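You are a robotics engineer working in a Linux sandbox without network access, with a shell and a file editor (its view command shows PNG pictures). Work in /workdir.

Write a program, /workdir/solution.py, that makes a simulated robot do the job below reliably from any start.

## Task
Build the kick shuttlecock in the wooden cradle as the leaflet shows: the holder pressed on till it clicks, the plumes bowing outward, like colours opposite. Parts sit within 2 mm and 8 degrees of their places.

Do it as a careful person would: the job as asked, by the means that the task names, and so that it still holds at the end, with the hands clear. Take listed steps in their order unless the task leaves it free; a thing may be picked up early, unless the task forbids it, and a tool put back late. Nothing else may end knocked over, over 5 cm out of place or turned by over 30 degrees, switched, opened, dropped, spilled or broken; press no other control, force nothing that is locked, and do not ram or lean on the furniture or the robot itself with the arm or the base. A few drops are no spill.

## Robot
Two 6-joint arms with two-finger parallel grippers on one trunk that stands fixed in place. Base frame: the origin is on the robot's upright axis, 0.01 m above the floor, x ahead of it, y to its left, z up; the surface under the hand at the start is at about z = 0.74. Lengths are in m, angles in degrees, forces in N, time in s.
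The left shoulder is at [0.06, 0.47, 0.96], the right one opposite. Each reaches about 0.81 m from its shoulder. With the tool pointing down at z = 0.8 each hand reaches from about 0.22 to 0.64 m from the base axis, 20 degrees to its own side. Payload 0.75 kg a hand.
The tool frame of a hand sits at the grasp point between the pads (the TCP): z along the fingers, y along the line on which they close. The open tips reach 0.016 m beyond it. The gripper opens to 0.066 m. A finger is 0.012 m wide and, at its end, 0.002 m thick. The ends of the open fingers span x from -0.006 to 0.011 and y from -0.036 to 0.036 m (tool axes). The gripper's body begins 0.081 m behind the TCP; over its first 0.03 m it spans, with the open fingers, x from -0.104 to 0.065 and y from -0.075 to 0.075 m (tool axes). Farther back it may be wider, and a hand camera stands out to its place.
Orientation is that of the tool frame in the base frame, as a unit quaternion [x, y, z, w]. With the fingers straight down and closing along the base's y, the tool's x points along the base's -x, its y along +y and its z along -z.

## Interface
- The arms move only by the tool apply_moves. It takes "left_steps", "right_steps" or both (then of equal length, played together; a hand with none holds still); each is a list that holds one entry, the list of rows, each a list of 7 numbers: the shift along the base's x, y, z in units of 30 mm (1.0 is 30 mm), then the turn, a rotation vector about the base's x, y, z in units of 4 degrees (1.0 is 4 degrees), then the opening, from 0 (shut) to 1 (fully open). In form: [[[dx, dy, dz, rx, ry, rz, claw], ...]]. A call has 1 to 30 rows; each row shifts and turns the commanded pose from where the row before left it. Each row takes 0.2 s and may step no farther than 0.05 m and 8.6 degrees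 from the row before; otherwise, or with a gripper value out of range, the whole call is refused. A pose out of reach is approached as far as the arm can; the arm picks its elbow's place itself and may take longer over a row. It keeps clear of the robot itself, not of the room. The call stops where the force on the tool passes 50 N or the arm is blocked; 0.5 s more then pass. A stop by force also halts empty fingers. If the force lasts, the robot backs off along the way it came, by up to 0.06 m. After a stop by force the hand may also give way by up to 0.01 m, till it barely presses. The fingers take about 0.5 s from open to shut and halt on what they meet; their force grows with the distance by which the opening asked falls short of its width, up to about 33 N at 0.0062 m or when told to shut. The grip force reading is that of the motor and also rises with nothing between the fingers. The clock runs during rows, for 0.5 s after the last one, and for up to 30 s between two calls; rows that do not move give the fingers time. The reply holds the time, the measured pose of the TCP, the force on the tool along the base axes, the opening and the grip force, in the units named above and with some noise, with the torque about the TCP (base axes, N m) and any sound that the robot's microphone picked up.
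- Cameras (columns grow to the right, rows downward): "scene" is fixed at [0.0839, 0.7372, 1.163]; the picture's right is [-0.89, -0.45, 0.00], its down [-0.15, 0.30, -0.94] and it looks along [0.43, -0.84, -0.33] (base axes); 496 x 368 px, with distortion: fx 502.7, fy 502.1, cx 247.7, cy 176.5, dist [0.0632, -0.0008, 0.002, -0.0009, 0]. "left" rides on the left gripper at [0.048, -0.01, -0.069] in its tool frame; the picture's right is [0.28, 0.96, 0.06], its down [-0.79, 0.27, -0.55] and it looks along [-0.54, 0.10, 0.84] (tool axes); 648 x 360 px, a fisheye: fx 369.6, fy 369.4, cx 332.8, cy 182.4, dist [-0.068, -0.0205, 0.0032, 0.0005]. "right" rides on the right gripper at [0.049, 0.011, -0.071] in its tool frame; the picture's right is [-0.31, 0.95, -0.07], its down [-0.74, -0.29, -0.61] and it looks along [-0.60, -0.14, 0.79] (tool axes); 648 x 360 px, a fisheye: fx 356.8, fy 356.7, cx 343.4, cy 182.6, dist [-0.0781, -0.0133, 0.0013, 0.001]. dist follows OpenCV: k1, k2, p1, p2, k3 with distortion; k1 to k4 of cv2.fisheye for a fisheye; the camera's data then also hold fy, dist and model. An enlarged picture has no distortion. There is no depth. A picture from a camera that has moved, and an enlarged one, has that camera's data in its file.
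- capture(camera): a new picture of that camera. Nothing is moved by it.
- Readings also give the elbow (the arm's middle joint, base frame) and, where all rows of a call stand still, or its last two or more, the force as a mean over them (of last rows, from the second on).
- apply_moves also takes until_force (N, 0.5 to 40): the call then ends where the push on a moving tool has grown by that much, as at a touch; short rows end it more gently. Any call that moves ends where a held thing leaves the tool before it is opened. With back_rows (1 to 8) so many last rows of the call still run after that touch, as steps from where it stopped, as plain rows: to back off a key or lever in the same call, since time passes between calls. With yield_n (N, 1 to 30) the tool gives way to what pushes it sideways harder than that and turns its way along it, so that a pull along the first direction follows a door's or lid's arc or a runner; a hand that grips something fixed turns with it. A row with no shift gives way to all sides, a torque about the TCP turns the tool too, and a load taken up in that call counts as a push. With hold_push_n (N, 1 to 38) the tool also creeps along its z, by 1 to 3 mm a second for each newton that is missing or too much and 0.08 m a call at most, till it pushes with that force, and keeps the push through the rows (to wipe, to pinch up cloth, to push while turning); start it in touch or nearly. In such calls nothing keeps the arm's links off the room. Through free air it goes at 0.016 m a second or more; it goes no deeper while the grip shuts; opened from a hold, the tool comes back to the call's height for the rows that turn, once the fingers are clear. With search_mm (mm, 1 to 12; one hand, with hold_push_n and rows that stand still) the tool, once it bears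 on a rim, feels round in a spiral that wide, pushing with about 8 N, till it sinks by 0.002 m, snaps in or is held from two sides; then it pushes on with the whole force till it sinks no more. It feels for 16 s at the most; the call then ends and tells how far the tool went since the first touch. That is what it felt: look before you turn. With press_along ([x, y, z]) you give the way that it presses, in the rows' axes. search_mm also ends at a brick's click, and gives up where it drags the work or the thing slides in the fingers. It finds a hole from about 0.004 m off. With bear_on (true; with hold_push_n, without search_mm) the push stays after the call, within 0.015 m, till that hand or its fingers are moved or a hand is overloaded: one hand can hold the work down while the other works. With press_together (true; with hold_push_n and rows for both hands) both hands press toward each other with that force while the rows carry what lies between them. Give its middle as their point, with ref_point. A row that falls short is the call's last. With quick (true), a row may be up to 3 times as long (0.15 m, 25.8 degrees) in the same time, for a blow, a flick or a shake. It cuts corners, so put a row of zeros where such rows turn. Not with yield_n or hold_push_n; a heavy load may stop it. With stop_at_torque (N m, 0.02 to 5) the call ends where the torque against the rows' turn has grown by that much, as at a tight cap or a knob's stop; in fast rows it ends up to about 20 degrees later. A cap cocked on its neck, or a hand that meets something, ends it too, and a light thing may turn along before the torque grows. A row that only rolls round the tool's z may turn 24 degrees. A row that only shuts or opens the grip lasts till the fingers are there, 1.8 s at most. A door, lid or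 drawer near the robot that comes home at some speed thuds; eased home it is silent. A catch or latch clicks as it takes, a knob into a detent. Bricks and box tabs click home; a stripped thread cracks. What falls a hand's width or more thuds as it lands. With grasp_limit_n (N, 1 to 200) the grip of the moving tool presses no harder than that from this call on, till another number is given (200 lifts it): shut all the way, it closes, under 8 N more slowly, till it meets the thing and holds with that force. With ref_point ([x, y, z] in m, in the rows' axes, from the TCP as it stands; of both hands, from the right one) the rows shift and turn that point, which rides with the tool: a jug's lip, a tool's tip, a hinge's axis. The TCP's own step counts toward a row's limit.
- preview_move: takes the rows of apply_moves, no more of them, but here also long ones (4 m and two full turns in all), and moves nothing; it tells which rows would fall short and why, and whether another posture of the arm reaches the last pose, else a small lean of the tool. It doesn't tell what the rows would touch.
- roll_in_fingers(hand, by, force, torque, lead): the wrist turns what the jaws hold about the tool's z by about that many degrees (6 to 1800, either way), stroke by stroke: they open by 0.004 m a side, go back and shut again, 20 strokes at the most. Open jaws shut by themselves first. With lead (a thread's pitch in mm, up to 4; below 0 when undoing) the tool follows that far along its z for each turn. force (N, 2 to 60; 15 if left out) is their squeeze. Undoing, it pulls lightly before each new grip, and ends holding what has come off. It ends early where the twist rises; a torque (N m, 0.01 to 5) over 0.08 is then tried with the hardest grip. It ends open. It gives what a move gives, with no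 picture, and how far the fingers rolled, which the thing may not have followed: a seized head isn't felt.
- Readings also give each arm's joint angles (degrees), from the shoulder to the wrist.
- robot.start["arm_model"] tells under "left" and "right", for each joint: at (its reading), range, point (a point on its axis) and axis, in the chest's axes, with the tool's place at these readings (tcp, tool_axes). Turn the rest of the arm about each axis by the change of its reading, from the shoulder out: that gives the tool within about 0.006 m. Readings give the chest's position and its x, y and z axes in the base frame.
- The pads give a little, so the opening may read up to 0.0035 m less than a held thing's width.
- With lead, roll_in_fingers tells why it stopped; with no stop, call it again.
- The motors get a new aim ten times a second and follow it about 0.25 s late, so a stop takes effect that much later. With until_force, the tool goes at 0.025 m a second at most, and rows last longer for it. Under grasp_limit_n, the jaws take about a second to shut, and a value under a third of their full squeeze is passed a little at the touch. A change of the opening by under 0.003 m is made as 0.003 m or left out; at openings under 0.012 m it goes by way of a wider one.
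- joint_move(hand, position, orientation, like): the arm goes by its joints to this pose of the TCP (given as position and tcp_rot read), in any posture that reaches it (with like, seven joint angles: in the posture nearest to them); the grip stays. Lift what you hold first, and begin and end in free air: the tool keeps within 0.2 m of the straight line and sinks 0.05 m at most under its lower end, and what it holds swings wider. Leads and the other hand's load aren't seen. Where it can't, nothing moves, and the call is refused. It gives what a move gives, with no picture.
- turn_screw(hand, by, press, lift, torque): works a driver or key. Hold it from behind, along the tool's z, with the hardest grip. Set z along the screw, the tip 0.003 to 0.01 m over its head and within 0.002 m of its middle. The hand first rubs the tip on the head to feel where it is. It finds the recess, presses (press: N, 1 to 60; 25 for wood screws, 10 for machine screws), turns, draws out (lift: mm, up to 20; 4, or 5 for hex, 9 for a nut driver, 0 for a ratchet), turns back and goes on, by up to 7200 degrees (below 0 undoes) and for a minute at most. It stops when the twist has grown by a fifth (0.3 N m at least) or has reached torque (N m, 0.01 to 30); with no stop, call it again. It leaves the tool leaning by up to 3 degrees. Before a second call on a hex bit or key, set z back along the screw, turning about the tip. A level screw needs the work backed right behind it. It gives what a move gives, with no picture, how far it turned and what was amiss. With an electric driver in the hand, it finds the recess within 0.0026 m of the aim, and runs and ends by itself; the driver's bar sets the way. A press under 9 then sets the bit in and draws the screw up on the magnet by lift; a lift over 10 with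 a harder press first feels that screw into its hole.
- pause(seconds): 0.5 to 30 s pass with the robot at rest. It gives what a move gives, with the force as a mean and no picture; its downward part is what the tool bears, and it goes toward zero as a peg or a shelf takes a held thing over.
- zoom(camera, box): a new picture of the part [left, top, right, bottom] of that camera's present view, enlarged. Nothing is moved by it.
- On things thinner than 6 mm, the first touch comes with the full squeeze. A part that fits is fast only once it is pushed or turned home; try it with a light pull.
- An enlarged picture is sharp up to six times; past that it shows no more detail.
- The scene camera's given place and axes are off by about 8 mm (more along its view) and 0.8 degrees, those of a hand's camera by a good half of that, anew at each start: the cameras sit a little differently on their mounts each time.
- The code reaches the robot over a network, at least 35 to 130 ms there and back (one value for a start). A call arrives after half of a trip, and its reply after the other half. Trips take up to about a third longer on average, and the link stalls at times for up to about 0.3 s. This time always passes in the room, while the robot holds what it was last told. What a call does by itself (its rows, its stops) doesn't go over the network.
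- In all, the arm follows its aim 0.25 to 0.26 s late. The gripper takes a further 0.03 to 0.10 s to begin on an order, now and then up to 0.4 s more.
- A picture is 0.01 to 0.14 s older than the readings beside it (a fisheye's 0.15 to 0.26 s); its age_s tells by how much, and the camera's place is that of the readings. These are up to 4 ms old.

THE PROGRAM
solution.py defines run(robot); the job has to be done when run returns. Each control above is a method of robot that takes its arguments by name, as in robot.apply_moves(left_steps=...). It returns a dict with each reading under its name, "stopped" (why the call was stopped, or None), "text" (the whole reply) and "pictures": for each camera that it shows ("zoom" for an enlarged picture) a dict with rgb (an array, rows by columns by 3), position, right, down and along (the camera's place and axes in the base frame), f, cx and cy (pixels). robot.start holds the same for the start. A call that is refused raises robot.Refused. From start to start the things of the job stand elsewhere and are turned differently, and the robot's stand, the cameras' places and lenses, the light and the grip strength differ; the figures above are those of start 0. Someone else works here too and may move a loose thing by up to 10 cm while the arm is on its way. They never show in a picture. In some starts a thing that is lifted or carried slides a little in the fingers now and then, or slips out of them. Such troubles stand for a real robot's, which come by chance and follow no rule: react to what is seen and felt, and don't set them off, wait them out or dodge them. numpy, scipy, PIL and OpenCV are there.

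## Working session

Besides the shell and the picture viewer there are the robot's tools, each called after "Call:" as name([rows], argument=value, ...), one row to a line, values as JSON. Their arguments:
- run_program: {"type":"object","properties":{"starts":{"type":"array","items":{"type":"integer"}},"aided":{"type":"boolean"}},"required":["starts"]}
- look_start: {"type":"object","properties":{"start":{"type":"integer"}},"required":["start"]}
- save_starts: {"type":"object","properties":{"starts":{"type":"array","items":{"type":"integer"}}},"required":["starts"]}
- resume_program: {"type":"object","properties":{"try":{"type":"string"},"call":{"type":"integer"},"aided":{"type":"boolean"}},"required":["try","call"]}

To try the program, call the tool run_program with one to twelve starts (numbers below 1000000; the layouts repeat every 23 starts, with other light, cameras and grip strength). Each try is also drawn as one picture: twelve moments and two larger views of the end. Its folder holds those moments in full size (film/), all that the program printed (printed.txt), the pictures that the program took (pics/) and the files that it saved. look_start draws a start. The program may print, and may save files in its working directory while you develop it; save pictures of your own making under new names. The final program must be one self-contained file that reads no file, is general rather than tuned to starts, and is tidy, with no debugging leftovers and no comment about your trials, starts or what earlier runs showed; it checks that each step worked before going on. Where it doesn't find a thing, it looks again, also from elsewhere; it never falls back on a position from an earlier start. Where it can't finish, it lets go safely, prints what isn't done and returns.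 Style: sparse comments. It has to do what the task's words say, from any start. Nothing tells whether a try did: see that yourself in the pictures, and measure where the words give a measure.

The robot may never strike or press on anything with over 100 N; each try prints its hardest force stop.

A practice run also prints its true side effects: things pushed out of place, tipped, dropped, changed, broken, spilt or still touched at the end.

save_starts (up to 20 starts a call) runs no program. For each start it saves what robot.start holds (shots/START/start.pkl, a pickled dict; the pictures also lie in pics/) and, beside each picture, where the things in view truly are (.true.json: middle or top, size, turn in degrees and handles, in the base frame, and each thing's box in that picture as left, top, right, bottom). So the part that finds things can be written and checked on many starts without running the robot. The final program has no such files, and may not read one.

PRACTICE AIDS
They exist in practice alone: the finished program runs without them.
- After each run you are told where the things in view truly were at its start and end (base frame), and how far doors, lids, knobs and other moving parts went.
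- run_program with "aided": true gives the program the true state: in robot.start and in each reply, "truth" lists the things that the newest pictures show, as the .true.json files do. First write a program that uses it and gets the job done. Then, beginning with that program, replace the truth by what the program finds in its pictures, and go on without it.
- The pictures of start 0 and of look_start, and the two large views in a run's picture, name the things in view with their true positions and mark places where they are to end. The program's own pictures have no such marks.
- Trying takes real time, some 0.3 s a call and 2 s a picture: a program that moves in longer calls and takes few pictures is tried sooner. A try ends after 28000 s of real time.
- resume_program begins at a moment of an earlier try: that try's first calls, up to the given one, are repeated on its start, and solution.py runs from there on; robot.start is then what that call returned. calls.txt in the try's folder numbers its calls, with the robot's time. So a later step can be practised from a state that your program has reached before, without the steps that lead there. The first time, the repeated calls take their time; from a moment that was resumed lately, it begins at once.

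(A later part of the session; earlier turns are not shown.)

```bash
cd /workdir && cat src/c_shape.py src/d_fit.py
```

```text
# ---------------------------------------------------------------- shapes (sizes in mm)

class Shape:
    """Convex pieces, each (colour, corners), and the rims of holes, each (colour, corners, face's z)."""

    def __init__(self, pieces, holes=(), spacing=1.0, round=False):
        edges, planes, self.round = [], [], round
        for number, (colour, corners) in enumerate(pieces):
            hull = ConvexHull(corners)
            planes.append(hull.equations[np.unique(hull.equations.round(4), axis=0, return_index=True)[1]])
            for face, k in zip(*np.nonzero(hull.neighbors > np.arange(hull.nsimplex)[:, None])):
                n, m = hull.equations[[face, hull.neighbors[face, k]], :3]
                if n @ m < 0.9999:
                    edges.append((*hull.points[np.delete(hull.simplices[face], k)], n, m, n + m, colour, number))
        for colour, rim, z in holes:
            for a, b in zip(rim, np.roll(rim, 1, axis=0)):
                edges.append((a, b, z * UP, z * UP, rim.mean(0) - (a + b) / 2, colour, -1))
        a, b, n, m, out, colour, owner = map(np.array, zip(*edges))
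        count = np.ceil(norm(b - a) / spacing).astype(int)
        i = np.repeat(np.arange(len(a)), count)
        share = np.concatenate([(np.arange(c) + 0.5) / c for c in count])
        self.points = (a[i] + share[:, None] * (b - a)[i]) * MM
        self.steps = ((b - a) / count[:, None])[i] * MM
        self.normals, self.out, self.colour, self.owner = np.array([n[i], m[i]]), unit(out[i]), colour[i], owner[i]
        self.planes = np.concatenate(planes) * [1, 1, 1, MM]
        self.paint = np.array([colour for colour, _ in pieces])
        self.first = np.cumsum([0] + [len(p) for p in planes[:-1]])
        self.middle = (self.points.min(0) + self.points.max(0)) / 2
        self.radius = norm(self.points - self.middle).max()
        self.pieces, self.spacing = [corners * MM for _, corners in pieces], spacing * MM

    @cached_property
    def skin(self):
        """Points all over the surface."""
        cell = self.spacing + MM
        inner = np.transpose(grid(*map(np.arange, self.points.max(0), self.points.min(0), [-cell] * 3)))
        inner = inner[np.abs(self.gaps(inner).min(1) + cell / 2) < 0.51 * cell]
        return np.r_[thinned(self.points, cell), inner]

    def heights(self, points):
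        return points @ self.planes[:, :3].T + self.planes[:, 3]

    def gaps(self, points):
        """For each point and piece, about how far outside it lies."""
        return np.maximum.reduceat(self.heights(points), self.first, axis=-1)

    def crossed(self, points, eye, grow):
        """For each point and piece, whether the line to the eye runs through the piece."""
        start = self.heights(points) - grow
        rise = self.heights(eye) - grow - start
        at = -start / np.where(np.abs(rise) < 1e-12, 1e-12, rise)
        enter = np.maximum.reduceat(np.where(rise <= -1e-12, at, 0), self.first, axis=-1)
        leave = np.minimum.reduceat(np.where(rise <= -1e-12, 1, at), self.first, axis=-1)
        return np.maximum(enter, 0) < np.minimum(leave, 1)


def circle(r, z, x=0, y=0, sides=40):
    angle = (np.arange(sides) + 0.5) * 2 * np.pi / sides
    return np.c_[x + r * np.cos(angle), y + r * np.sin(angle), np.full(sides, z)]


def square(width, z, x=0, y=0):
    return circle(width / np.sqrt(2), z, x, y, 4)


def lathe(*profile):
    return np.concatenate([circle(r, z) for r, z in profile])


def box(xs, ys, zs):
    return np.transpose(grid(xs, ys, zs)).astype(float)


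def spine(z):
    """How far the plume bows out along its x at this height."""
    return np.interp(z, [20, 30, 40, 50, 58, 70, 85, 100, 114.6, 126.2], [0, 0.25, 1.2, 2.7, 4.4, 8.5, 14.6, 22.4, 31.8, 43])


def plume_shape(colour):
    shaft = [circle(1.78 - 0.0135 * z, z, spine(z), 0, 12) for z in (20, 30, 40, 50, 58, 70, 85)]
    vane = [[(spine(z) + x, y, z) for x, y in ((-0.3, 0), (0.3, 0), (0, -half), (0, half))]
            for z, half in ((57.5, 1.8), (70, 7.6), (85, 13), (100, 13), (114.6, 12.5), (126.2, 6.8))]
    return Shape([('white', np.r_[square(2.4, 0), square(4.2, 2), square(4.2, 20)])]
                 + [('white', np.r_[a, b]) for a, b in zip(shaft, shaft[1:])]
                 + [(colour, np.r_[a, b]) for a, b in zip(vane, vane[1:])])


def disc_shape(colour, radius, height):
    return Shape([(colour, lathe((radius, 0), (radius, height)))],
                 [(colour, circle(4, height), 1), (colour, circle(4, 0), -1)], round=True)


@lru_cache(64)
def hand_shape(gap, stroke=0):
    """A hand in its tool frame; with a stroke, all the room that its fingers take as they shut by so much."""
    levels = [(15.2, (-1.5, 8.6), (-0.15, 1.35)), (-27.5, (-17.6, 17), (4.35, 21.5)),
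              (-42, (-24, 29), (5.8, 25)), (-52, (-27, 27), (6.8, 26)), (-79, (-19, 19), (7, 26))]
    levels = [box(xs, np.array([gap - stroke, gap]) / MM / 2 + ys, [z]) for z, xs, ys in levels]
    fingers = [np.r_[a, b] * [1, side, 1] for side in (1, -1) for a, b in zip(levels, levels[1:])]
    body = [box((-25, 25), (-76, 76), (-101, -77)), box((-42, 32), (-32, 32), (-200, -101)),
            box((20, 65), (-26, 26), (-93, -74)),
            np.r_[box([-42], (-22, 22), (-134, -86)), box([-104], (-22, 22), (-136, -96)), box([-118], (-22, 22), [-123])]]
    return Shape([('black', corners) for corners in fingers + body], spacing=6)


FINGER_PIECES = 8
PIN_TOP = 25.5
SOCKETS = turn('z', np.arange(4) * np.pi / 2) @ pose(p=(5.85, 0, 25.9))
FOOT = Shape([('black', lathe((19, 0), (19, 8), (18, 9))), ('black', lathe((3.5, 9), (3.5, 24.5), (2.5, PIN_TOP)))], round=True)
HOLDER = Shape([('blue', lathe((11.94, 0), (11.94, 25.9)))],
               [('blue', apply(T, square(4.9, 0)), 1) for T in SOCKETS] + [('blue', circle(3.8, 0), -1)])
CRADLE = Shape([('wood', np.r_[square(89.3, 0), square(89.3, 11), square(87.3, 12)]), ('steel', lathe((25.8, 12), (25.8, 15)))]
               + [('steel', np.r_[circle(6, 12, x, y, 16), circle(4.5, 15.4, x, y, 16)]) for x, y, _ in square(71.4, 0)],
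               [('steel', circle(19.55, 15), 1)])


# ---------------------------------------------------------------- fitting shapes to pictures

# Ranges of hue, saturation and value, with the leaflet's paper as white.
COLOURS = {
    'pink': ((320, 352), (0.38, 2), (0.3, 9)),
    'green': ((92, 146), (0.3, 2), (0.2, 9)),
    'red': ((351, 369), (0.55, 2), (0.3, 9)),
    'yellow': ((44, 58), (0.57, 2), (0.45, 9)),
    'blue': ((214, 246), (0.42, 2), (0.12, 9)),
    'black': (None, (-1, 0.3), (-1, 0.36)),
    'white': (None, (-1, 0.17), (0.5, 9)),
    'steel': (None, (-1, 0.19), (0.45, 9)),
    'wood': ((28, 46), (0.28, 0.7), (0.2, 9)),
}


def likeness(colour, rgb):
    h, s, v = np.moveaxis(cv2.cvtColor(np.float32(rgb), cv2.COLOR_RGB2HSV), -1, 0)
    hue, saturation, value = COLOURS[colour]

    def within(x, limits, soft):
        return np.clip(1 + np.minimum(x - limits[0], limits[1] - x) / soft, 0, 1)

    like = within(s, saturation, 0.13) * within(v, value, 0.1)
    if hue:
        middle = (hue[0] + hue[1]) / 2
        like *= within(middle + wrap(h - middle, 360), hue, 4 + (hue[1] - hue[0]) / 5)
    return like


class Body:
    """A shape at a pose T, given in the base frame or, while it is held, in that hand's tool frame."""
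    squash = 0

    def __init__(self, shape, T=None, scale=1.0, hand=None):
        self.shape, self.T, self.scale, self.hand, self.match = shape, T, scale, hand, 0.0

    def pose_in(self, view):
        return view.tools[self.hand] @ self.T if self.hand else self.T

    def local(self, view, points):
        return apply(inv(self.pose_in(view)), points) / self.scale

    def shows(self, colour, point):
        gaps = self.shape.gaps(apply(inv(self.T), point) / self.scale)
        return np.any((gaps < 4 * MM) & (self.shape.paint == colour))


class Outline:
    """The edges of a body that one view shows, with the picture's likeliest edges near each."""

    def __init__(self, body, view, others, reach):
        self.body, self.view, self.squash = body, view, body.squash if body.hand else 0
        shape, T, eye = body.shape, body.pose_in(view), view.T[:3, 3]
        own_eye = body.local(view, eye)
        facing = dot(shape.normals, unit(own_eye - shape.points))
        rim = (facing[0] * facing[1] < 0) | ((shape.owner < 0) & (facing[0] > 0.15))
        crease = (facing.min(0) > 0.1) & (dot(*shape.normals) < 0.5)
        i = np.flatnonzero(rim | crease)
        world = apply(T, body.scale * shape.points[i])
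        uv = view.project(world)
        seen = np.all((uv > 4) & (uv < view.size - 5), axis=1)
        i, world = i[seen], world[seen]
        lifted = shape.points[i] + (shape.owner[i] < 0)[:, None] * shape.normals[0, i] * 0.1 * MM
        hidden = shape.crossed(lifted, own_eye, 0.03 * MM) & (shape.owner[i, None] != np.arange(len(shape.first)))
        hidden = hidden.any(1) | view.behind_hands(world)
        for other in others:
            if other is not body:
                hidden |= other.shape.crossed(other.local(view, world), other.local(view, eye), -0.1 * MM).any(1)
        self.i, world = i[~hidden], world[~hidden]
        self.rim = rim[self.i]
        if not len(world):
            return
        self.uv = view.project(world)
        along = view.project(world + shape.steps[self.i] @ T[:3, :3].T) - self.uv
        outward = view.project(world + MM * shape.out[self.i] @ T[:3, :3].T) - self.uv
        self.normal = unit(along[:, ::-1] * [1, -1])
        self.normal *= np.where(dot(self.normal, outward) < 0, -1, 1)[:, None]
        breadth = np.clip(3 * facing[:, self.i].max(0) + 5 * (1 + dot(*shape.normals[:, self.i])), 0, 1)
        self.weight = np.minimum(norm(along) / 4, 1) * np.where(self.rim, 1, 0.5) * breadth ** 2
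        self.distance = norm(world - eye).mean()
        self.zoom = view.f / self.distance
        self.find_edges(max((reach + self.squash) * self.zoom, 3))

    def find_edges(self, span):
        step = max(span / 20, 1)
        n = int(span / step) + 4
        line = np.float32(self.uv[:, None] + (step * np.arange(-n, n + 1))[:, None] * self.normal[:, None])
        rgb = cv2.remap(self.view.image, line, None, cv2.INTER_LINEAR, borderMode=cv2.BORDER_REPLICATE)
        colours, like = self.body.shape.colour[self.i], np.zeros(rgb.shape[:2])
        for colour in set(colours):
            like[colours == colour] = likeness(colour, rgb[colours == colour])

        def at(array, shift):
            return array[:, 3 + shift:2 * n - 2 + shift]

        before, here, after = (norm(at(rgb, k + 1) - at(rgb, k - 1)) for k in (-1, 0, 1))
        contrast = norm(at(rgb, 2) - at(rgb, -2)) / (0.1 + norm(at(rgb, 0)))
        inside, outside = np.maximum(at(like, -1), at(like, -2)), np.minimum(at(like, 2), at(like, 3))
        score = inside * (1 - 0.6 * outside) * np.clip((contrast - 0.03) / 0.2, 0, 1)
        score *= (here >= before) & (here > after)
        place = step * (np.arange(3 - n, n - 2) + (after - before) / np.maximum(2 * (2 * here - before - after), 1e-6))
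        best = np.argsort(-score, axis=1)[:, :4]
        self.score = np.take_along_axis(score, best, 1)
        self.place = np.take_along_axis(place, best, 1) * (self.score > 0)

    def variance(self, width):
        return ((width + self.squash) * self.zoom) ** 2 + 0.8 ** 2

    def pull(self, width):
        """Per edge point: where it is, how far off the picture's edge lies in pixels, and the trust in that."""
        world = apply(self.body.pose_in(self.view), self.body.scale * self.body.shape.points[self.i])
        miss = self.place - dot(self.view.project(world) - self.uv, self.normal)[:, None]
        trust = self.score * np.exp(-0.5 * miss ** 2 / self.variance(width))
        total = trust.sum(1)
        return world, dot(trust, miss) / (total + 1e-9), total / (total + 0.1) * self.weight


def fit(doubts, views, reach, others=(), wobble=0.4 * MM):
    """Moves bodies onto their edges in the views and notes for each the share of its outline that matches.

    doubts gives for each body the spread of its shift, turn and scale; each view may be off by wobble.
    """
    bodies = list(doubts)
    first = [(b.T, b.scale) for b in bodies]
    for view in views:
        view.shift = np.zeros(3)
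    n, spread = 7 * len(bodies), np.r_[np.ravel([doubts[b] for b in bodies]), np.full(3 * len(views), wobble)]
    while True:
        outlines = [Outline(b, v, {*bodies, *others}, reach) for b in bodies for v in views]
        outlines = [o for o in outlines if len(o.i) > 3]
        for width in reach * np.geomspace(0.6, 0.15, 7):
            off = [np.r_[between(T, b.T), b.scale - scale] for b, (T, scale) in zip(bodies, first)]
            H, g = np.diag(spread ** -2), -np.concatenate(off + [v.shift for v in views]) / spread ** 2
            for o in outlines:
                world, miss, trust = o.pull(width)
                T, camera = o.body.pose_in(o.view), o.view.T
                local = apply(inv(camera), world)
                slope = np.c_[o.normal, -dot(o.normal, local[:, :2]) / local[:, 2]] * o.view.f / local[:, 2:]
                carrier = T[:3, :3] @ o.body.T[:3, :3].T
                slope, lever = slope @ camera[:3, :3].T @ carrier, (world - T[:3, 3]) @ carrier
                J = np.c_[slope, np.cross(lever, slope), dot(slope, lever) / o.body.scale, -slope @ carrier.T]
                k = np.r_[7 * bodies.index(o.body) + np.arange(7), n + 3 * views.index(o.view) + np.arange(3)]
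                trust = trust / o.variance(width)
                H[np.ix_(k, k)] += J.T @ (J * trust[:, None])
                g[k] += J.T @ (trust * miss)
            change = np.linalg.solve(H, g)
            for body, step in zip(bodies, change[:n].reshape(-1, 7)):
                body.T, body.scale = nudged(body.T, step[:6]), body.scale + step[6]
            for view, step in zip(views, change[n:].reshape(-1, 3)):
                view.shift = view.shift + step
        if reach < 0.9 * MM:
            break
        reach = max(reach / 2, 0.8 * MM)
    fit.outlines, fit.cov = outlines, inv(H)  # dev
    for body, (T, _) in zip(bodies, first):
        if body.shape.round:
            body.T = body.T @ turn('z', between(inv(T) @ body.T, pose())[5])
        body.match = match([o for o in outlines if o.body is body])


def match(outlines):
    """The matching share of some outlines, as a geometric mean over their colours."""
    if not outlines:
        return 0.0
    colour = np.concatenate([o.body.shape.colour[o.i] for o in outlines])
    trust = np.concatenate([o.pull(0.2 * MM)[2] * o.rim for o in outlines])
    weight = np.concatenate([o.weight * o.rim for o in outlines])
    good, length = np.transpose([(trust[colour == c].sum(), weight[colour == c].sum()) for c in set(colour)])
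    return float(np.exp(np.average(np.log((good + 0.1) / (length + 5)), weights=np.clip(length, 1, 60))))
```

```bash
cd /workdir && cat src/e_find.py src/f_room.py
```

```text
# ---------------------------------------------------------------- finding the parts

LOOSE = np.r_[[10 * MM] * 3, [20 * DEG] * 3, 1e-5]
LEVEL = np.r_[[10 * MM] * 3, 0.3 * DEG, 0.3 * DEG, 20 * DEG, 1e-5]
ANY_SIZE = np.r_[np.zeros(6), 0.05]
FAINT, FAIR, SURE = 0.28, 0.4, 0.65
PINCH = np.array([3.5, 0, 12]) * MM
STROKE = 0.01


def freedom(T):
    return LEVEL if abs(T[2, 2]) > 0.9999 else LOOSE


def sample(image, uv):
    flat = np.float32(uv).reshape(-1, 2)
    rows = np.resize(flat, (len(flat) // 4096 + 1, min(len(flat), 4096), 2))
    return cv2.remap(image, rows, None, cv2.INTER_LINEAR).ravel()[:len(flat)].reshape(uv.shape[:-1])


@lru_cache(120)
def colour_map(view, colour, blur):
    if blur:
        return cv2.GaussianBlur(colour_map(view, colour, 0), (0, 0), blur * view.f) * view.clear
    like = likeness(colour, view.image)
    if colour == 'white':
        pale = view.image.min(-1)
        ridge = cv2.morphologyEx(pale, cv2.MORPH_TOPHAT, np.ones((int(0.02 * view.f) * 2 + 1,) * 2))
        like *= np.clip(5 * ridge / (pale + 0.01) - 0.4, 0, 1)
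    return like


def evidence(views, colour, points, blur=0.002):
    """How much the views agree that these points of the room have this colour."""
    total = count = 0
    for view in views:
        uv = view.project(points)
        total, count = total + sample(colour_map(view, colour, blur), uv), count + sample(view.clear, uv)
    return total / np.maximum(count + 0.3, 2.5)


def showing(views, point, most=8):
    good = [v for v in views if sample(v.clear, v.project([point]))[0] > 0.5]
    return sorted(good, key=lambda v: norm(v.T[:3, 3] - point))[:most]


class Part(Body):
    """A body that is looked for by a ring of its colour and pinched across its width at one of the heights in grips.

    It enters its seat at the height entry, is lowered to the height rest and, if need be, pressed with these forces.
    """
    width, grips, squeeze = 0, (), 200
    entry, rest, forces = 0, 0, ()
    seat = base = None

    def __init__(self, name, shape, colour, ring_height, ring_radii):
        super().__init__(shape)
        self.name, self.colour = name, colour
        self.mark, self.radii = ring_height * MM * UP, np.array(ring_radii) * MM

    @property
    def mm(self):
        return MM * self.scale

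    @property
    def opening(self):
        return round(self.width * self.mm + STROKE, 3)

    def axis_at(self, height):
        return pose(p=height * self.mm * UP)

    def awkwardness(self, height, yaw, lean):
        return np.minimum(0.6 * lean ** 2, 1.5)

    def settled(self, yaw):
        """The yaw to which a pinch at this yaw turns the part."""
        return yaw

    def slips(self):
        """Poses in the hand that the part may have slipped to, the likeliest first."""
        pivots = turn('y', np.array([0, 15, -15, 30, -30, 50, -50, 75, -75]) * DEG)
        return pose(p=PINCH) @ pivots @ pose(p=-PINCH) @ self.T

    def upright(self, T):
        return T

    def marked_at(self, R, place):
        return pose(R, place - R @ self.mark * self.scale)

    def patterns(self, x, y):
        r, (inner, outer) = np.hypot(x, y), self.radii * self.scale
        yield (r >= inner) & (r <= outer), (r < inner - 4 * MM) | (abs(r - outer - 8 * MM) < 4 * MM)

    def spots(self, views, low, high):
        """The places in a box whose colours look most like this part's."""
        cell = np.array([2.5, 2.5, 4]) * MM
        points = np.stack(np.meshgrid(*map(np.arange, low, high, cell), indexing='ij'), axis=-1)
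        colour = np.stack([evidence(views, self.colour, layer) for layer in np.moveaxis(points, 2, 0)], axis=-1)
        score = np.max([cv2.filter2D(colour, -1, on / on.sum() - off / off.sum())
                        for on, off in self.patterns(*np.mgrid[-16:17, -16:17] * cell[0])], axis=0)
        peaks = (score == ndimage.maximum_filter(score, (7, 7, 5))) & (score > 0.12)
        return points[peaks][np.argsort(-score[peaks] * self.promise(views, points[peaks]))]

    def promise(self, views, places):
        return 1

    def guesses(self, views, place, fallen):
        turns = np.array([(0, 0, spin) for spin in (0, 30, 60)] + [(0, 180, 0)]
                         + [(yaw, tilt, 0) for yaw in range(0, 360, 40) for tilt in (40, 90, 135)] * fallen)
        return self.marked_at(Rotation.from_euler('ZYZ', turns, degrees=True).as_matrix(), place)

    def search(self, views, low, high, others=(), count=1, fallen=False, doubt=0):
        """Bodies like this one in a box, each with its match to the views, the best first."""
        found, tried = [], 0
        for place in self.spots(views, low, high):
            sure, near = [b for b in found if b.match > SURE], showing(views, place)
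            if len(sure) >= count or tried == 10:
                break
            if len(near) < 2 or any(b.shows(self.colour, place) for b in sure + list(others)):
                continue
            tried += 1
            for T in self.guesses(near, place, fallen):
                body = Body(self.shape, T, self.scale)
                fit({body: freedom(T) + doubt}, near, 5 * MM, others)
                rivals = [b for b in found if b.shows(self.colour, apply(body.T, self.mark * body.scale))]
                if all(b.match < body.match for b in rivals):
                    found = [b for b in found if b not in rivals] + [body]
        log(self.name, np.sort([b.match for b in found])[::-1])  # dev
        return sorted([b for b in found if b.match > FAIR], key=lambda b: -b.match)


class Foot(Part):
    width, grips, squeeze, squash = 7, (18.5,), 2, 0.8 * MM
    entry, forces = 3, (22, 32, 42)

    def __init__(self):
        super().__init__('rubber foot', FOOT, 'black', 7, (0, 17))


class Disc(Part):
    squeeze, rest = 7, 6

    def __init__(self, name, colour, radius, height, level):
        super().__init__(name, disc_shape(colour, radius, height), colour, height, (4, radius - 0.7))
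        self.width, self.grips, self.entry, self.level = 2 * radius, (height / 2,), PIN_TOP - level, level

    def upright(self, T):
        return T if T[2, 2] > 0 else T @ pose(p=self.mark * self.scale) @ turn('x', np.pi)


class Holder(Part):
    width, grips, level = 23.9, (17,), 17
    entry, forces = PIN_TOP - level, (16, 24, 33, 42)

    def __init__(self):
        super().__init__('feather holder', HOLDER, 'blue', 14, (0, 11))


class Plume(Part):
    """Pinched by its plug, its shaft or the faces of its vane."""
    width, grips = 2.8, (11, 29, 48, 93, 107, 120)
    entry = 14

    def __init__(self, vane):
        super().__init__(vane + ' plume', plume_shape(vane), 'white', 25, (0, 0))
        self.vane = vane

    def axis_at(self, height):
        slope = np.arctan((spine(height + 4) - spine(height - 4)) / 8)
        return pose(rot([0, slope, 0]), np.array([spine(height), 0, height]) * self.mm)

    def awkwardness(self, height, yaw, lean):
        on_shaft = abs(height - 29) / 100 + np.exp((abs(np.cos(lean)) - 0.75) / 0.1) + 2.5 * (yaw - self.settled(yaw)) ** 2
        on_vane = height / 80 + 40 * np.cos(yaw) ** 2
        return np.where(height < 58, on_shaft, on_vane)

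    def settled(self, yaw):
        return yaw - wrap(yaw, np.pi / 2)

    def slips(self):
        axis = self.axis_at(apply(inv(self.T), PINCH)[2] / self.mm)
        rolls = axis @ turn('z', np.array([0, 15, -15, 30, -30, 45, -45, 65, -65]) * DEG) @ inv(axis)
        return (super().slips()[:5, None] @ rolls).reshape(-1, 4, 4)

    def patterns(self, x, y):
        for angle in np.arange(0, 180, 10) * DEG:
            along, across = abs(x * np.cos(angle) + y * np.sin(angle)), abs(y * np.cos(angle) - x * np.sin(angle))
            yield (along < 22 * MM) & (across < 1.3 * MM), (along < 22 * MM) & (abs(across - 6 * MM) < 2 * MM)

    def promise(self, views, places):
        """How much of the vane's colour lies at the right distance from each place."""
        round_it = np.concatenate([circle(r, z, sides=120) for r in (65, 80) for z in range(-16, 21, 4)]) * MM
        return np.clip([evidence(views, self.vane, place + round_it).max() for place in places], 0.02, 0.4)

    def guesses(self, views, place, fallen):
        """The pose that puts shaft and vane on their colours, by a random search."""
        rng = np.random.default_rng(0)
        shaft = np.array([(spine(z), 0, z) for z in (2, 8, 15, 25, 35, 45, 54, 62)]) * MM * self.scale
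        vane = np.array([(spine(z), y, z) for z, w in ((72, 4), (88, 9), (108, 9), (120, 4)) for y in (-w, w)])
        vane = vane * MM * self.scale
        R = Rotation.from_euler('ZYZ', rng.uniform((0, 50, 0), (360, 120, 360), (20000, 3)), degrees=True).as_matrix()
        places = place + rng.normal(0, MM, (20000, 3)) + R[:, :, 2] * rng.normal(0, 8 * MM, (20000, 1))
        for blur in np.repeat([0.008, 0.005, 0.002], 3):
            T = self.marked_at(R, places)
            score = np.sqrt(evidence(views, 'white', apply(T, shaft), blur)).mean(1) ** 3
            score *= 0.02 + np.sqrt(evidence(views, self.vane, apply(T, vane), blur)).mean(1)
            best = np.repeat(np.argsort(-score)[:100], 20)
            R = R[best] @ rot(rng.normal(0, [5 * blur, 5 * blur, 50 * blur], (2000, 3)))
            places = places[best] + rng.normal(0, 0.15 * blur, (2000, 3)) + R[:, :, 2] * rng.normal(0, 2 * MM, (2000, 1))
        return T[best[:1]]


# ---------------------------------------------------------------- the room

CELL = 1.5 * MM
AREA = np.array([(0.2, -0.5), (0.76, 0.5)])


def mismatch(views, images, z):
    """For each cell of the work area, how much the views disagree if it is at this height."""
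    size = tuple(np.ceil((AREA[1] - AREA[0]) / CELL).astype(int))
    total, squares, count = np.zeros(size + (9,), np.float32), np.zeros(size, np.float32), np.zeros(size, np.float32)
    for view, image in zip(views, images):
        lens = np.array([[view.f, 0, view.centre[0]], [0, view.f, view.centre[1]], [0, 0, 1]])
        plane = np.c_[[0, CELL, 0], [CELL, 0, 0], np.r_[AREA[0], z] - view.T[:3, 3]]
        flat = cv2.warpPerspective(image, lens @ view.T[:3, :3].T @ plane, size[::-1], flags=cv2.INTER_LINEAR | cv2.WARP_INVERSE_MAP)
        seen = cv2.erode(np.uint8(flat[..., 3] > 0.99), None)
        x, y, w, h = cv2.boundingRect(seen)
        if min(w, h) > 2:
            part = np.s_[y:y + h, x:x + w]
            colour = np.ascontiguousarray(flat[part][..., :3])
            slope = np.dstack([cv2.Sobel(colour, -1, 1, 0), cv2.Sobel(colour, -1, 0, 1)])
            slope /= np.sqrt(np.einsum('ijk,ijk->ij', slope, slope) + 0.05)[..., None]
            looks = np.dstack([slope, cv2.transform(colour, 4 * np.eye(3) - 1.1)]) * seen[part][..., None]
            total[part] += looks
            squares[part] += np.einsum('ijk,ijk->ij', looks, looks)
            count[part] += seen[part]
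    common = np.einsum('ijk,ijk->ij', total, total) / np.maximum(count, 1)
    return np.where(count < 3, np.nan, np.sqrt(np.abs(squares - common) / np.maximum(count - 1, 1)))


def height_map(views, table, parts):
    """Heights over the table of all but the parts, by a plane sweep with semi-global smoothing."""
    images = []
    for view in views:
        rays = view.ray(np.transpose(np.indices(view.size)))
        covered = np.zeros(view.clear.shape, np.uint8)
        for part in parts:
            for corners in part.shape.pieces:
                outline = np.int32(view.project(apply(part.pose_in(view), part.scale * corners)).clip(-9999, 9999))
                cv2.fillConvexPoly(covered, cv2.convexHull(outline), 1)
        usable = view.clear * (1 - cv2.dilate(covered, None)) * (-rays[..., 2] > (view.T[2, 3] - table) / 0.6)
        images.append(np.dstack([np.log(view.image + 0.05), usable]))
    heights = np.arange(0, 90, 2.5) * MM
    cost = np.array([mismatch(views, images, table + h) for h in heights])
    cost = np.minimum(cost - np.nanmedian(cost[0]), 0.2)
    cost = np.where(np.isnan(cost), np.nan_to_num(cost[0]), cost) + np.float32(1.8 * heights + 0.05 * (heights > 0))[:, None, None]
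    total = np.zeros_like(cost)
    for axis in (1, 2):
        for way in (1, -1):
            run = np.zeros_like(cost.take(0, axis))
            for line, out in zip(np.moveaxis(cost, axis, 0)[::way], np.moveaxis(total, axis, 0)[::way]):
                run = run - run.min(0)
                run = line + np.minimum(np.minimum(run, 1.2), ndimage.minimum_filter1d(run, 3, axis=0) + 0.3)
                out += run
    return ndimage.grey_opening(ndimage.median_filter(heights[total.argmin(0)], 3), 3)


def room_points(heights, table, marks):
    """Points on the tops and walls of a height map, and columns under the marks on tall things."""
    foot = ndimage.minimum_filter(heights, 3)
    levels = np.arange(5, 90, 2.5)[:, None, None] * MM
    k, i, j = np.nonzero((levels < heights + MM) & (levels > foot - MM))
    low = np.c_[AREA[0] + CELL * np.c_[i, j], table + levels.ravel()[k]]
    tall = marks[marks[:, 2] > table + 0.07]
    tall = tall[(norm(tall[:, None] - tall) < 0.04).sum(1) > 3]
    columns = [(x, y, z) for x, y, top in tall for z in np.arange(top + 0.02, table, -0.01)]
    return thinned(np.r_[low, np.reshape(columns, (-1, 3))], 2.5 * MM)
```

```bash
cd /workdir && cat src/g_plan.py src/dev.py exp/e4.py
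```

```text
# ---------------------------------------------------------------- planning

PARK = np.radians([0, -10, 90, 0, 90, 0])
AMPLE = 0.02
LINK_RADIUS = 0.045
HOPELESS = 40


def backed(T, by):
    return T @ pose(p=(0, 0, -by))


def margin(points):
    """The room left round points of the hand, which grows away from the finger tips."""
    return 0.06 * norm(points - PINCH).clip(0, 0.15)


def hand_clearance(poses, shape, points):
    out = []
    for back in inv(poses):
        x, y, z = local = back[:3, :3] @ points.T + back[:3, 3:]
        near = local.T[(np.maximum(abs(x), abs(y)) < 0.07 - z) & (abs(x + 0.025) < 0.12) & (abs(y) < 0.105) & (z > -0.23)]
        out.append(np.min(shape.gaps(near).min(1) - margin(near), initial=AMPLE))
    return np.array(out)


def tightness(clearance):
    return 2.5 * np.exp(-clearance / (3 * MM))


def strain(chain, q):
    """A cost for postures near a joint's end, a straight elbow or a straight wrist."""
    spare = np.minimum(q - chain.range[:, 0], chain.range[:, 1] - q) / DEG
    _, _, elbow, twist, wrist, roll = np.moveaxis(q / DEG, -1, 0)
    cost = np.exp((8 - spare) / 4).sum(-1) + np.exp((38 - elbow) / 8) + np.exp((20 - wrist) / 6)
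    return np.where((spare.min(-1) > 3) & (elbow > 27) & (wrist > 10), cost + (twist / 300) ** 2 + (roll / 400) ** 2, np.inf)


def link_axes(chain, q):
    shoulder, elbow, wrist = np.moveaxis(chain.links(q), -2, 0)
    return np.concatenate([np.linspace(shoulder, elbow, 8, axis=-2), np.linspace(elbow, wrist, 12, axis=-2)], axis=-2)


def arm_points(arm, q, hand=True):
    ball = LINK_RADIUS * unit(box(*[(-1, 0, 1)] * 3))
    links = (link_axes(arm.chain, q)[:, None] + ball).reshape(-1, 3)
    return np.r_[links, apply(arm.chain.fk(q), hand_shape(round(arm.gap, 3)).skin)] if hand else links


class Space:
    """What one arm has to keep clear of; load holds the points of what it carries, in the tool frame."""

    def __init__(self, arm, table, points, hand, load=None):
        self.arm, self.chain, self.table, self.points, self.hand, self.load = arm, arm.chain, table, points, hand, load
        self.coarse, self.corners = cKDTree(thinned(points, 8 * MM)), np.concatenate(hand.pieces)

    def clearance(self, q):
        T = self.chain.fk(q)
        tips = cKDTree(T[:, :3, 3])
        near = [points[tips.query(points, distance_upper_bound=r)[0] < r] for points, r in ((self.points, 0.05), (self.coarse.data, 0.24))]
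        x, _, z = np.moveaxis(apply(T, self.corners), -1, 0)
        gaps = [hand_clearance(T, self.hand, np.concatenate(near))[:, None], x - 0.13,
                z - self.table + 4 * MM - 2 * margin(self.corners),
                self.coarse.query(link_axes(self.chain, q), distance_upper_bound=0.08)[0] - LINK_RADIUS - 0.01]
        if self.load is not None:
            load = apply(T, self.load)
            gaps += [self.coarse.query(load, distance_upper_bound=0.03)[0] - 3 * MM, load[..., 2] - self.table]
        return np.concatenate(gaps, axis=1).min(1)

    def cost(self, poses, rise, back=0.05):
        """How awkward each tool pose is, with the ways straight up and straight back from it."""
        flat = poses.reshape(-1, 4, 4)
        _, first, copies = np.unique(flat.round(5) + 0, axis=0, return_index=True, return_inverse=True)
        T = flat[first]
        q = self.chain.ik(np.array([T, backed(T, 0.015), shifted(T, 0.5 * rise * UP), backed(T, back), shifted(T, rise * UP)]))
        cost = strain(self.chain, q).max(0)
        cost[apply(T, self.corners)[..., 2].min(1) < self.table - 6 * MM] = np.inf
        able = cost < HOPELESS
        if able.any():
            cost[able] += sum(share * tightness(self.clearance(q[k, able])) for k, share in enumerate((0.6, 0.3, 0.3)))
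        return cost[copies].reshape(poses.shape[:-2])

    def path(self, goal):
        """Joint positions that lead to the goal: straight if that is clear, else by way of raised ones."""
        rng, ends = np.random.default_rng(0), np.array([self.arm.q, goal])
        poses, at_ends = self.chain.fk(ends), self.clearance(ends)
        best, best_path = -np.inf, None
        for k in range(60):
            way = rng.normal((0, 0, 1), 0.6, (2, 3)) - poses[:, :3, 2] * rng.uniform(0, 1, (2, 1))
            vias = [q for q in self.chain.ik(shifted(poses, way * min(0.02 + 0.006 * k, 0.12))) if k and strain(self.chain, q) < HOPELESS]
            if k > 10 and k % 2:
                vias.insert(len(vias) // 2, PARK + (ends.mean(0) - PARK) * rng.uniform(0, 1, 6))
            path = [ends[0], *vias, goal]
            q = np.concatenate([np.linspace(a, b, int(norm((b - a) * [40, 40, 30, 14, 14, 9])) + 2) for a, b in zip(path, path[1:])])
            from_ends = norm(self.chain.fk(q)[:, None, :3, 3] - poses[:, :3, 3])
            spare = np.min(self.clearance(q) - np.minimum(np.min(at_ends - 3 * MM + 0.15 * from_ends, axis=1), 0.8 * AMPLE))
            if spare > best:
                best, best_path = spare, path[1:]
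            if best >= 0:
                break
        log('  path', self.arm.side, k, best / MM, at_ends / MM) if k > 10 else 0  # dev
        if best < -12 * MM:
            raise Trouble(f'the {self.arm.side} arm has no free way')
        return best_path

    def viewpoint(self, point, rival, hides):
        """A posture that shows a point from the side, across the line of sight of a camera at rival."""
        heading, slope, roll, distance = grid(np.arange(0, 360, 12) * DEG, np.array([12, 22, 34, 48, 65]) * DEG,
                                              np.arange(0, 360, 45) * DEG, [0.085, 0.12, 0.17, 0.24])
        T = pose(p=point) @ turn('z', heading) @ turn('y', np.pi / 2 + slope) @ turn('z', roll)
        T = T @ pose(p=-np.c_[0.03 - 0.38 * distance, 0 * distance, distance])
        q, eyes = self.chain.ik(T), apply(T, self.arm.mount[:3, 3])
        sight = unit(eyes - point)
        cost = strain(self.chain, q) + 6 * distance + 2.5 * dot(sight, unit(rival - point)) ** 2 + 3 * (sight[:, 2] - 0.45) ** 2
        marks = point + box(*[(-6 * MM, 6 * MM)] * 3)
        best, choice = HOPELESS, None
        for batch in np.array_split(np.argsort(cost)[:1200], 30):
            batch = batch[cost[batch] < best]
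            for k in batch[self.clearance(q[batch]) > 0.9 * AMPLE] if len(batch) else ():
                total = cost[k] + 4 * hides(marks, eyes[k]).mean()
                if total < best:
                    best, choice = total, q[k]
        if choice is None:
            raise Trouble(f'the {self.arm.side} arm has no place to look from')
        return choice


class Grasps:
    """Tool poses in a part's frame that pinch it: first as the fingers meet it, held after it has turned in them."""

    def __init__(self, part):
        height, yaw, lean = grid(part.grips, np.arange(0, 360, 15) * DEG, np.arange(-180, 180, 10) * DEG)
        axes, tools = np.array([part.axis_at(h) for h in height]), turn('y', np.pi + lean) @ pose(p=-PINCH)
        first, held = axes @ turn('z', yaw) @ tools, axes @ turn('z', part.settled(yaw)) @ tools
        cost = part.awkwardness(height, yaw, lean)
        able = cost < 3
        skin = thinned(part.shape.skin * part.scale, 3 * MM)
        for G in (first, held):
            able[able] = hand_clearance(G[able], hand_shape(part.opening - 4 * MM), skin) > 0
        steady = able & (abs(yaw - part.settled(yaw)) < DEG)
        self.first, self.first_cost, self.held, self.held_cost = first[able], cost[able], first[steady], cost[steady]
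        self.becomes = cdist(held[able].reshape(-1, 16), self.held.reshape(-1, 16)).argmin(1)


grasps = lru_cache(16)(Grasps)


def handover_cost(part, given, taken):
    """A rough cost for each pair of grasps: the hands should face each other and pinch at different places."""
    a, b = (apply(G, PINCH + np.outer([-0.5, 0.5], [0, part.width * part.scale, 0])) for G in (given, taken))
    apart = np.minimum(cdist(a[:, 0], b[:, 0]), cdist(a[:, 0], b[:, 1])) > 12 * MM
    return np.where(apart, 1.5 + np.exp((given[:, :3, 2] @ taken[:, :3, 2].T + 0.2) / 0.15), np.inf)


import pickle, time, io
np.set_printoptions(suppress=True, linewidth=220, precision=2)
_T0 = time.time()
LOGFILE = 'log.txt'
def log(*a):
    if LOGFILE is None:
        print(*a); return
    with open(LOGFILE, 'a') as f:
        print(f'[{time.time()-_T0:.0f}]', *[round(float(x), 3) if isinstance(x, float) else x for x in a], file=f)
def pack(v):
    d = {k: x for k, x in v.__dict__.items() if not k.startswith('_') and k not in ('image', 'clear')}
    d['rgb'] = cv2.imencode('.png', v.rgb)[1]
    return d
def unpack(d):
    v = View.__new__(View); v.__dict__.update(d); v.rgb = cv2.imdecode(d['rgb'], 1); v.shift = np.zeros(3)
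    return v

def overlay(view, outlines, crop=None, size=480):
    os_ = [o for o in outlines if o.view is view]
    P = [(view.project(w), t / o.weight.clip(1e-9)) for o in os_ for w, m, t in [o.pull(0.2 * MM)]]
    lo, span = np.zeros(2), float(view.size.max())
    if crop and P:
        a = np.concatenate([p for p, _ in P]); span = np.ptp(a, axis=0).max() * crop + 8; lo = (a.min(0) + a.max(0)) / 2 - span / 2
    k = size / span
    im = cv2.warpAffine(view.rgb, np.array([[k, 0, -lo[0] * k], [0, k, -lo[1] * k]]), (size, size), flags=cv2.INTER_CUBIC)
    im = np.uint8(255 * (im / 255) ** 0.8)
    for p, t in P:
        for q, w in zip((p - lo) * k, t):
            cv2.circle(im, tuple(int(x) for x in (q * 16).clip(-1e6, 1e6)), 14, (0, 255, 255) if w > .5 else (255, 0, 0), -1, cv2.LINE_AA, 4)
    return im

def restore(b, W):
    for a in b.arms.values(): a.correct(W['err'][a.side]); a.white = W['white'][a.side]
    for p, T in zip(b.parts, W['T']): p.T, p.scale = T, W['scale']
    b.decoys = [Body(b.washer.shape, T, W['scale']) for T in W['decoys']]
    b.table, b.room, b.marks = W['table'], W['room'], W['marks']
    b.cradle.T = b.cradle.T @ turn('z', -np.round(np.arctan2(b.cradle.T[1, 0], b.cradle.T[0, 0]) / (np.pi / 2)) * np.pi / 2)

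MD = np.repeat([MM, DEG], 3)
def note(reply, arm):
    if reply['stopped'] or reply.get('heard'): log('  NOTE', reply['time'], reply['stopped'], reply.get('heard'))

LIMIT = 2100
class Counting:
    def __init__(self, robot): self._r, self.n = robot, 0; self.start = robot.start; self.Refused = robot.Refused
    def __getattr__(self, k):
        def call(**kw):
            t = time.time(); r = getattr(self._r, k)(**kw); self.n += 1; self.last = r
            with open('times.txt', 'a') as f: print(self.n, k, round(t - _T0, 1), round(time.time() - t, 1), r.get('time'), round(time.process_time(), 1), file=f)
            if time.time() - _T0 > LIMIT: raise KeyError('dev time limit')
            return r
        return call

def checkpoint(job, label):
    robot = job.arms['left'].robot
    if not isinstance(robot, Counting): return
    idx = {id(p): i for i, p in enumerate(job.parts)}
    S = dict(n=robot.n, start=robot.start, table=job.table, room=job.room, marks=job.marks, decoys=[(d.T, d.scale) for d in job.decoys],
             parts=[dict(T=p.T, scale=p.scale, hand=p.hand, seat=p.seat, base=idx.get(id(p.base))) for p in job.parts],
             arms={s: {k: getattr(a, k) for k in ('error', 'white', 'opening', 'command', 'band', 'doubt', 'q', 'gap', 'wrench')} for s, a in job.arms.items()})
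    pickle.dump(S, open(f'ck{robot.n}.pkl', 'wb')); log('CHECKPOINT', robot.n, label)

def load_checkpoint(path, robot):
    S = pickle.load(open(path, 'rb')); robot.start, robot.n = S['start'], S['n']; job = Job(robot)
    job.table, job.room, job.marks = S['table'], S['room'], S['marks']
    job.decoys = [Body(job.washer.shape, *d) for d in S['decoys']]
    for p, d in zip(job.parts, S['parts']): p.__dict__.update(d); p.base = None if d['base'] is None else job.parts[d['base']]
    for s, d in S['arms'].items(): job.arms[s].__dict__.update(d); job.arms[s].correct(d['error'])
    return job

def keep_views(job, views):
    keep_views.n = getattr(keep_views, 'n', 0) + 1
    pickle.dump([pack(v) for v in views], open(f'views{keep_views.n}.pkl', 'wb')); checkpoint(job, f'survey {keep_views.n} of {len(views)} views')

def dev_job(robot, cache=True):
    import os
    robot = Counting(robot)
    n = int(os.getcwd().split('start')[-1].split('_')[0])
    if robot.start['time'] > 0: snap.job = load_checkpoint(open('/workdir/resume.txt').read().strip(), robot)
    else: snap.job = cached(robot, Job) if cache and os.path.exists(f'/workdir/sv/w{n}.pkl') else Job(robot)
    return snap.job

def new_picture():
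    new_picture.n = getattr(new_picture, 'n', -1) + 1
    if hasattr(snap, 'job'): snap.before = [p.T for p in snap.job.parts]
    return new_picture.n

def record(arm, before, aim, rows):
    import sys
    with open('moves.pkl', 'ab') as f:
        pickle.dump(dict(side=arm.side, q0=before, q=arm.q, aim0=aim, aim=arm.aim, band=arm.band, doubt=np.diag(arm.doubt), sag=arm.sag(arm.q), rows=rows,
                         wrench=arm.wrench, kind=sys._getframe(2).f_code.co_name, n=arm.robot.n), f)

def snap(label, views):
    snap.n = getattr(snap, 'n', 0) + 1
    if LOGFILE == 'log.txt':
        pickle.dump(dict(views=[{k: x for k, x in v.__dict__.items() if k not in ('image', 'clear', 'rgb')} for v in views], before=snap.before,
                         parts=[dict(T=p.T, hand=p.hand, seat=p.seat) for p in snap.job.parts]), open(f's{snap.n:03d}.pkl', 'wb'))
    im = np.hstack([overlay(v, fit.outlines, 1.25, 400) for v in views[-3:]])
    cv2.putText(im, f'{snap.n} {label}', (4, 392), 0, .5, (255, 255, 0))
    cv2.imwrite(f's{snap.n:03d}.jpg', im[..., ::-1]); return f'#{snap.n}'

def cached(robot, cls):
    import os
    n = int(os.getcwd().split('start')[-1]); b = cls(robot); restore(b, pickle.load(open(f'/workdir/sv/w{n}.pkl', 'rb')))
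    return b
def run(robot):
    import traceback
    b=dev_job(robot)
    try:
      for name in ('rubber foot','steel washer','red disc','yellow disc','feather holder','pink plume','pink plume','green plume','green plume'):
        todo=[p for p in b.parts if p.name==name and p.seat is None]
        if todo: b.mount(todo);checkpoint(b,'done '+name)
    except Exception: log(traceback.format_exc()[-600:])
```

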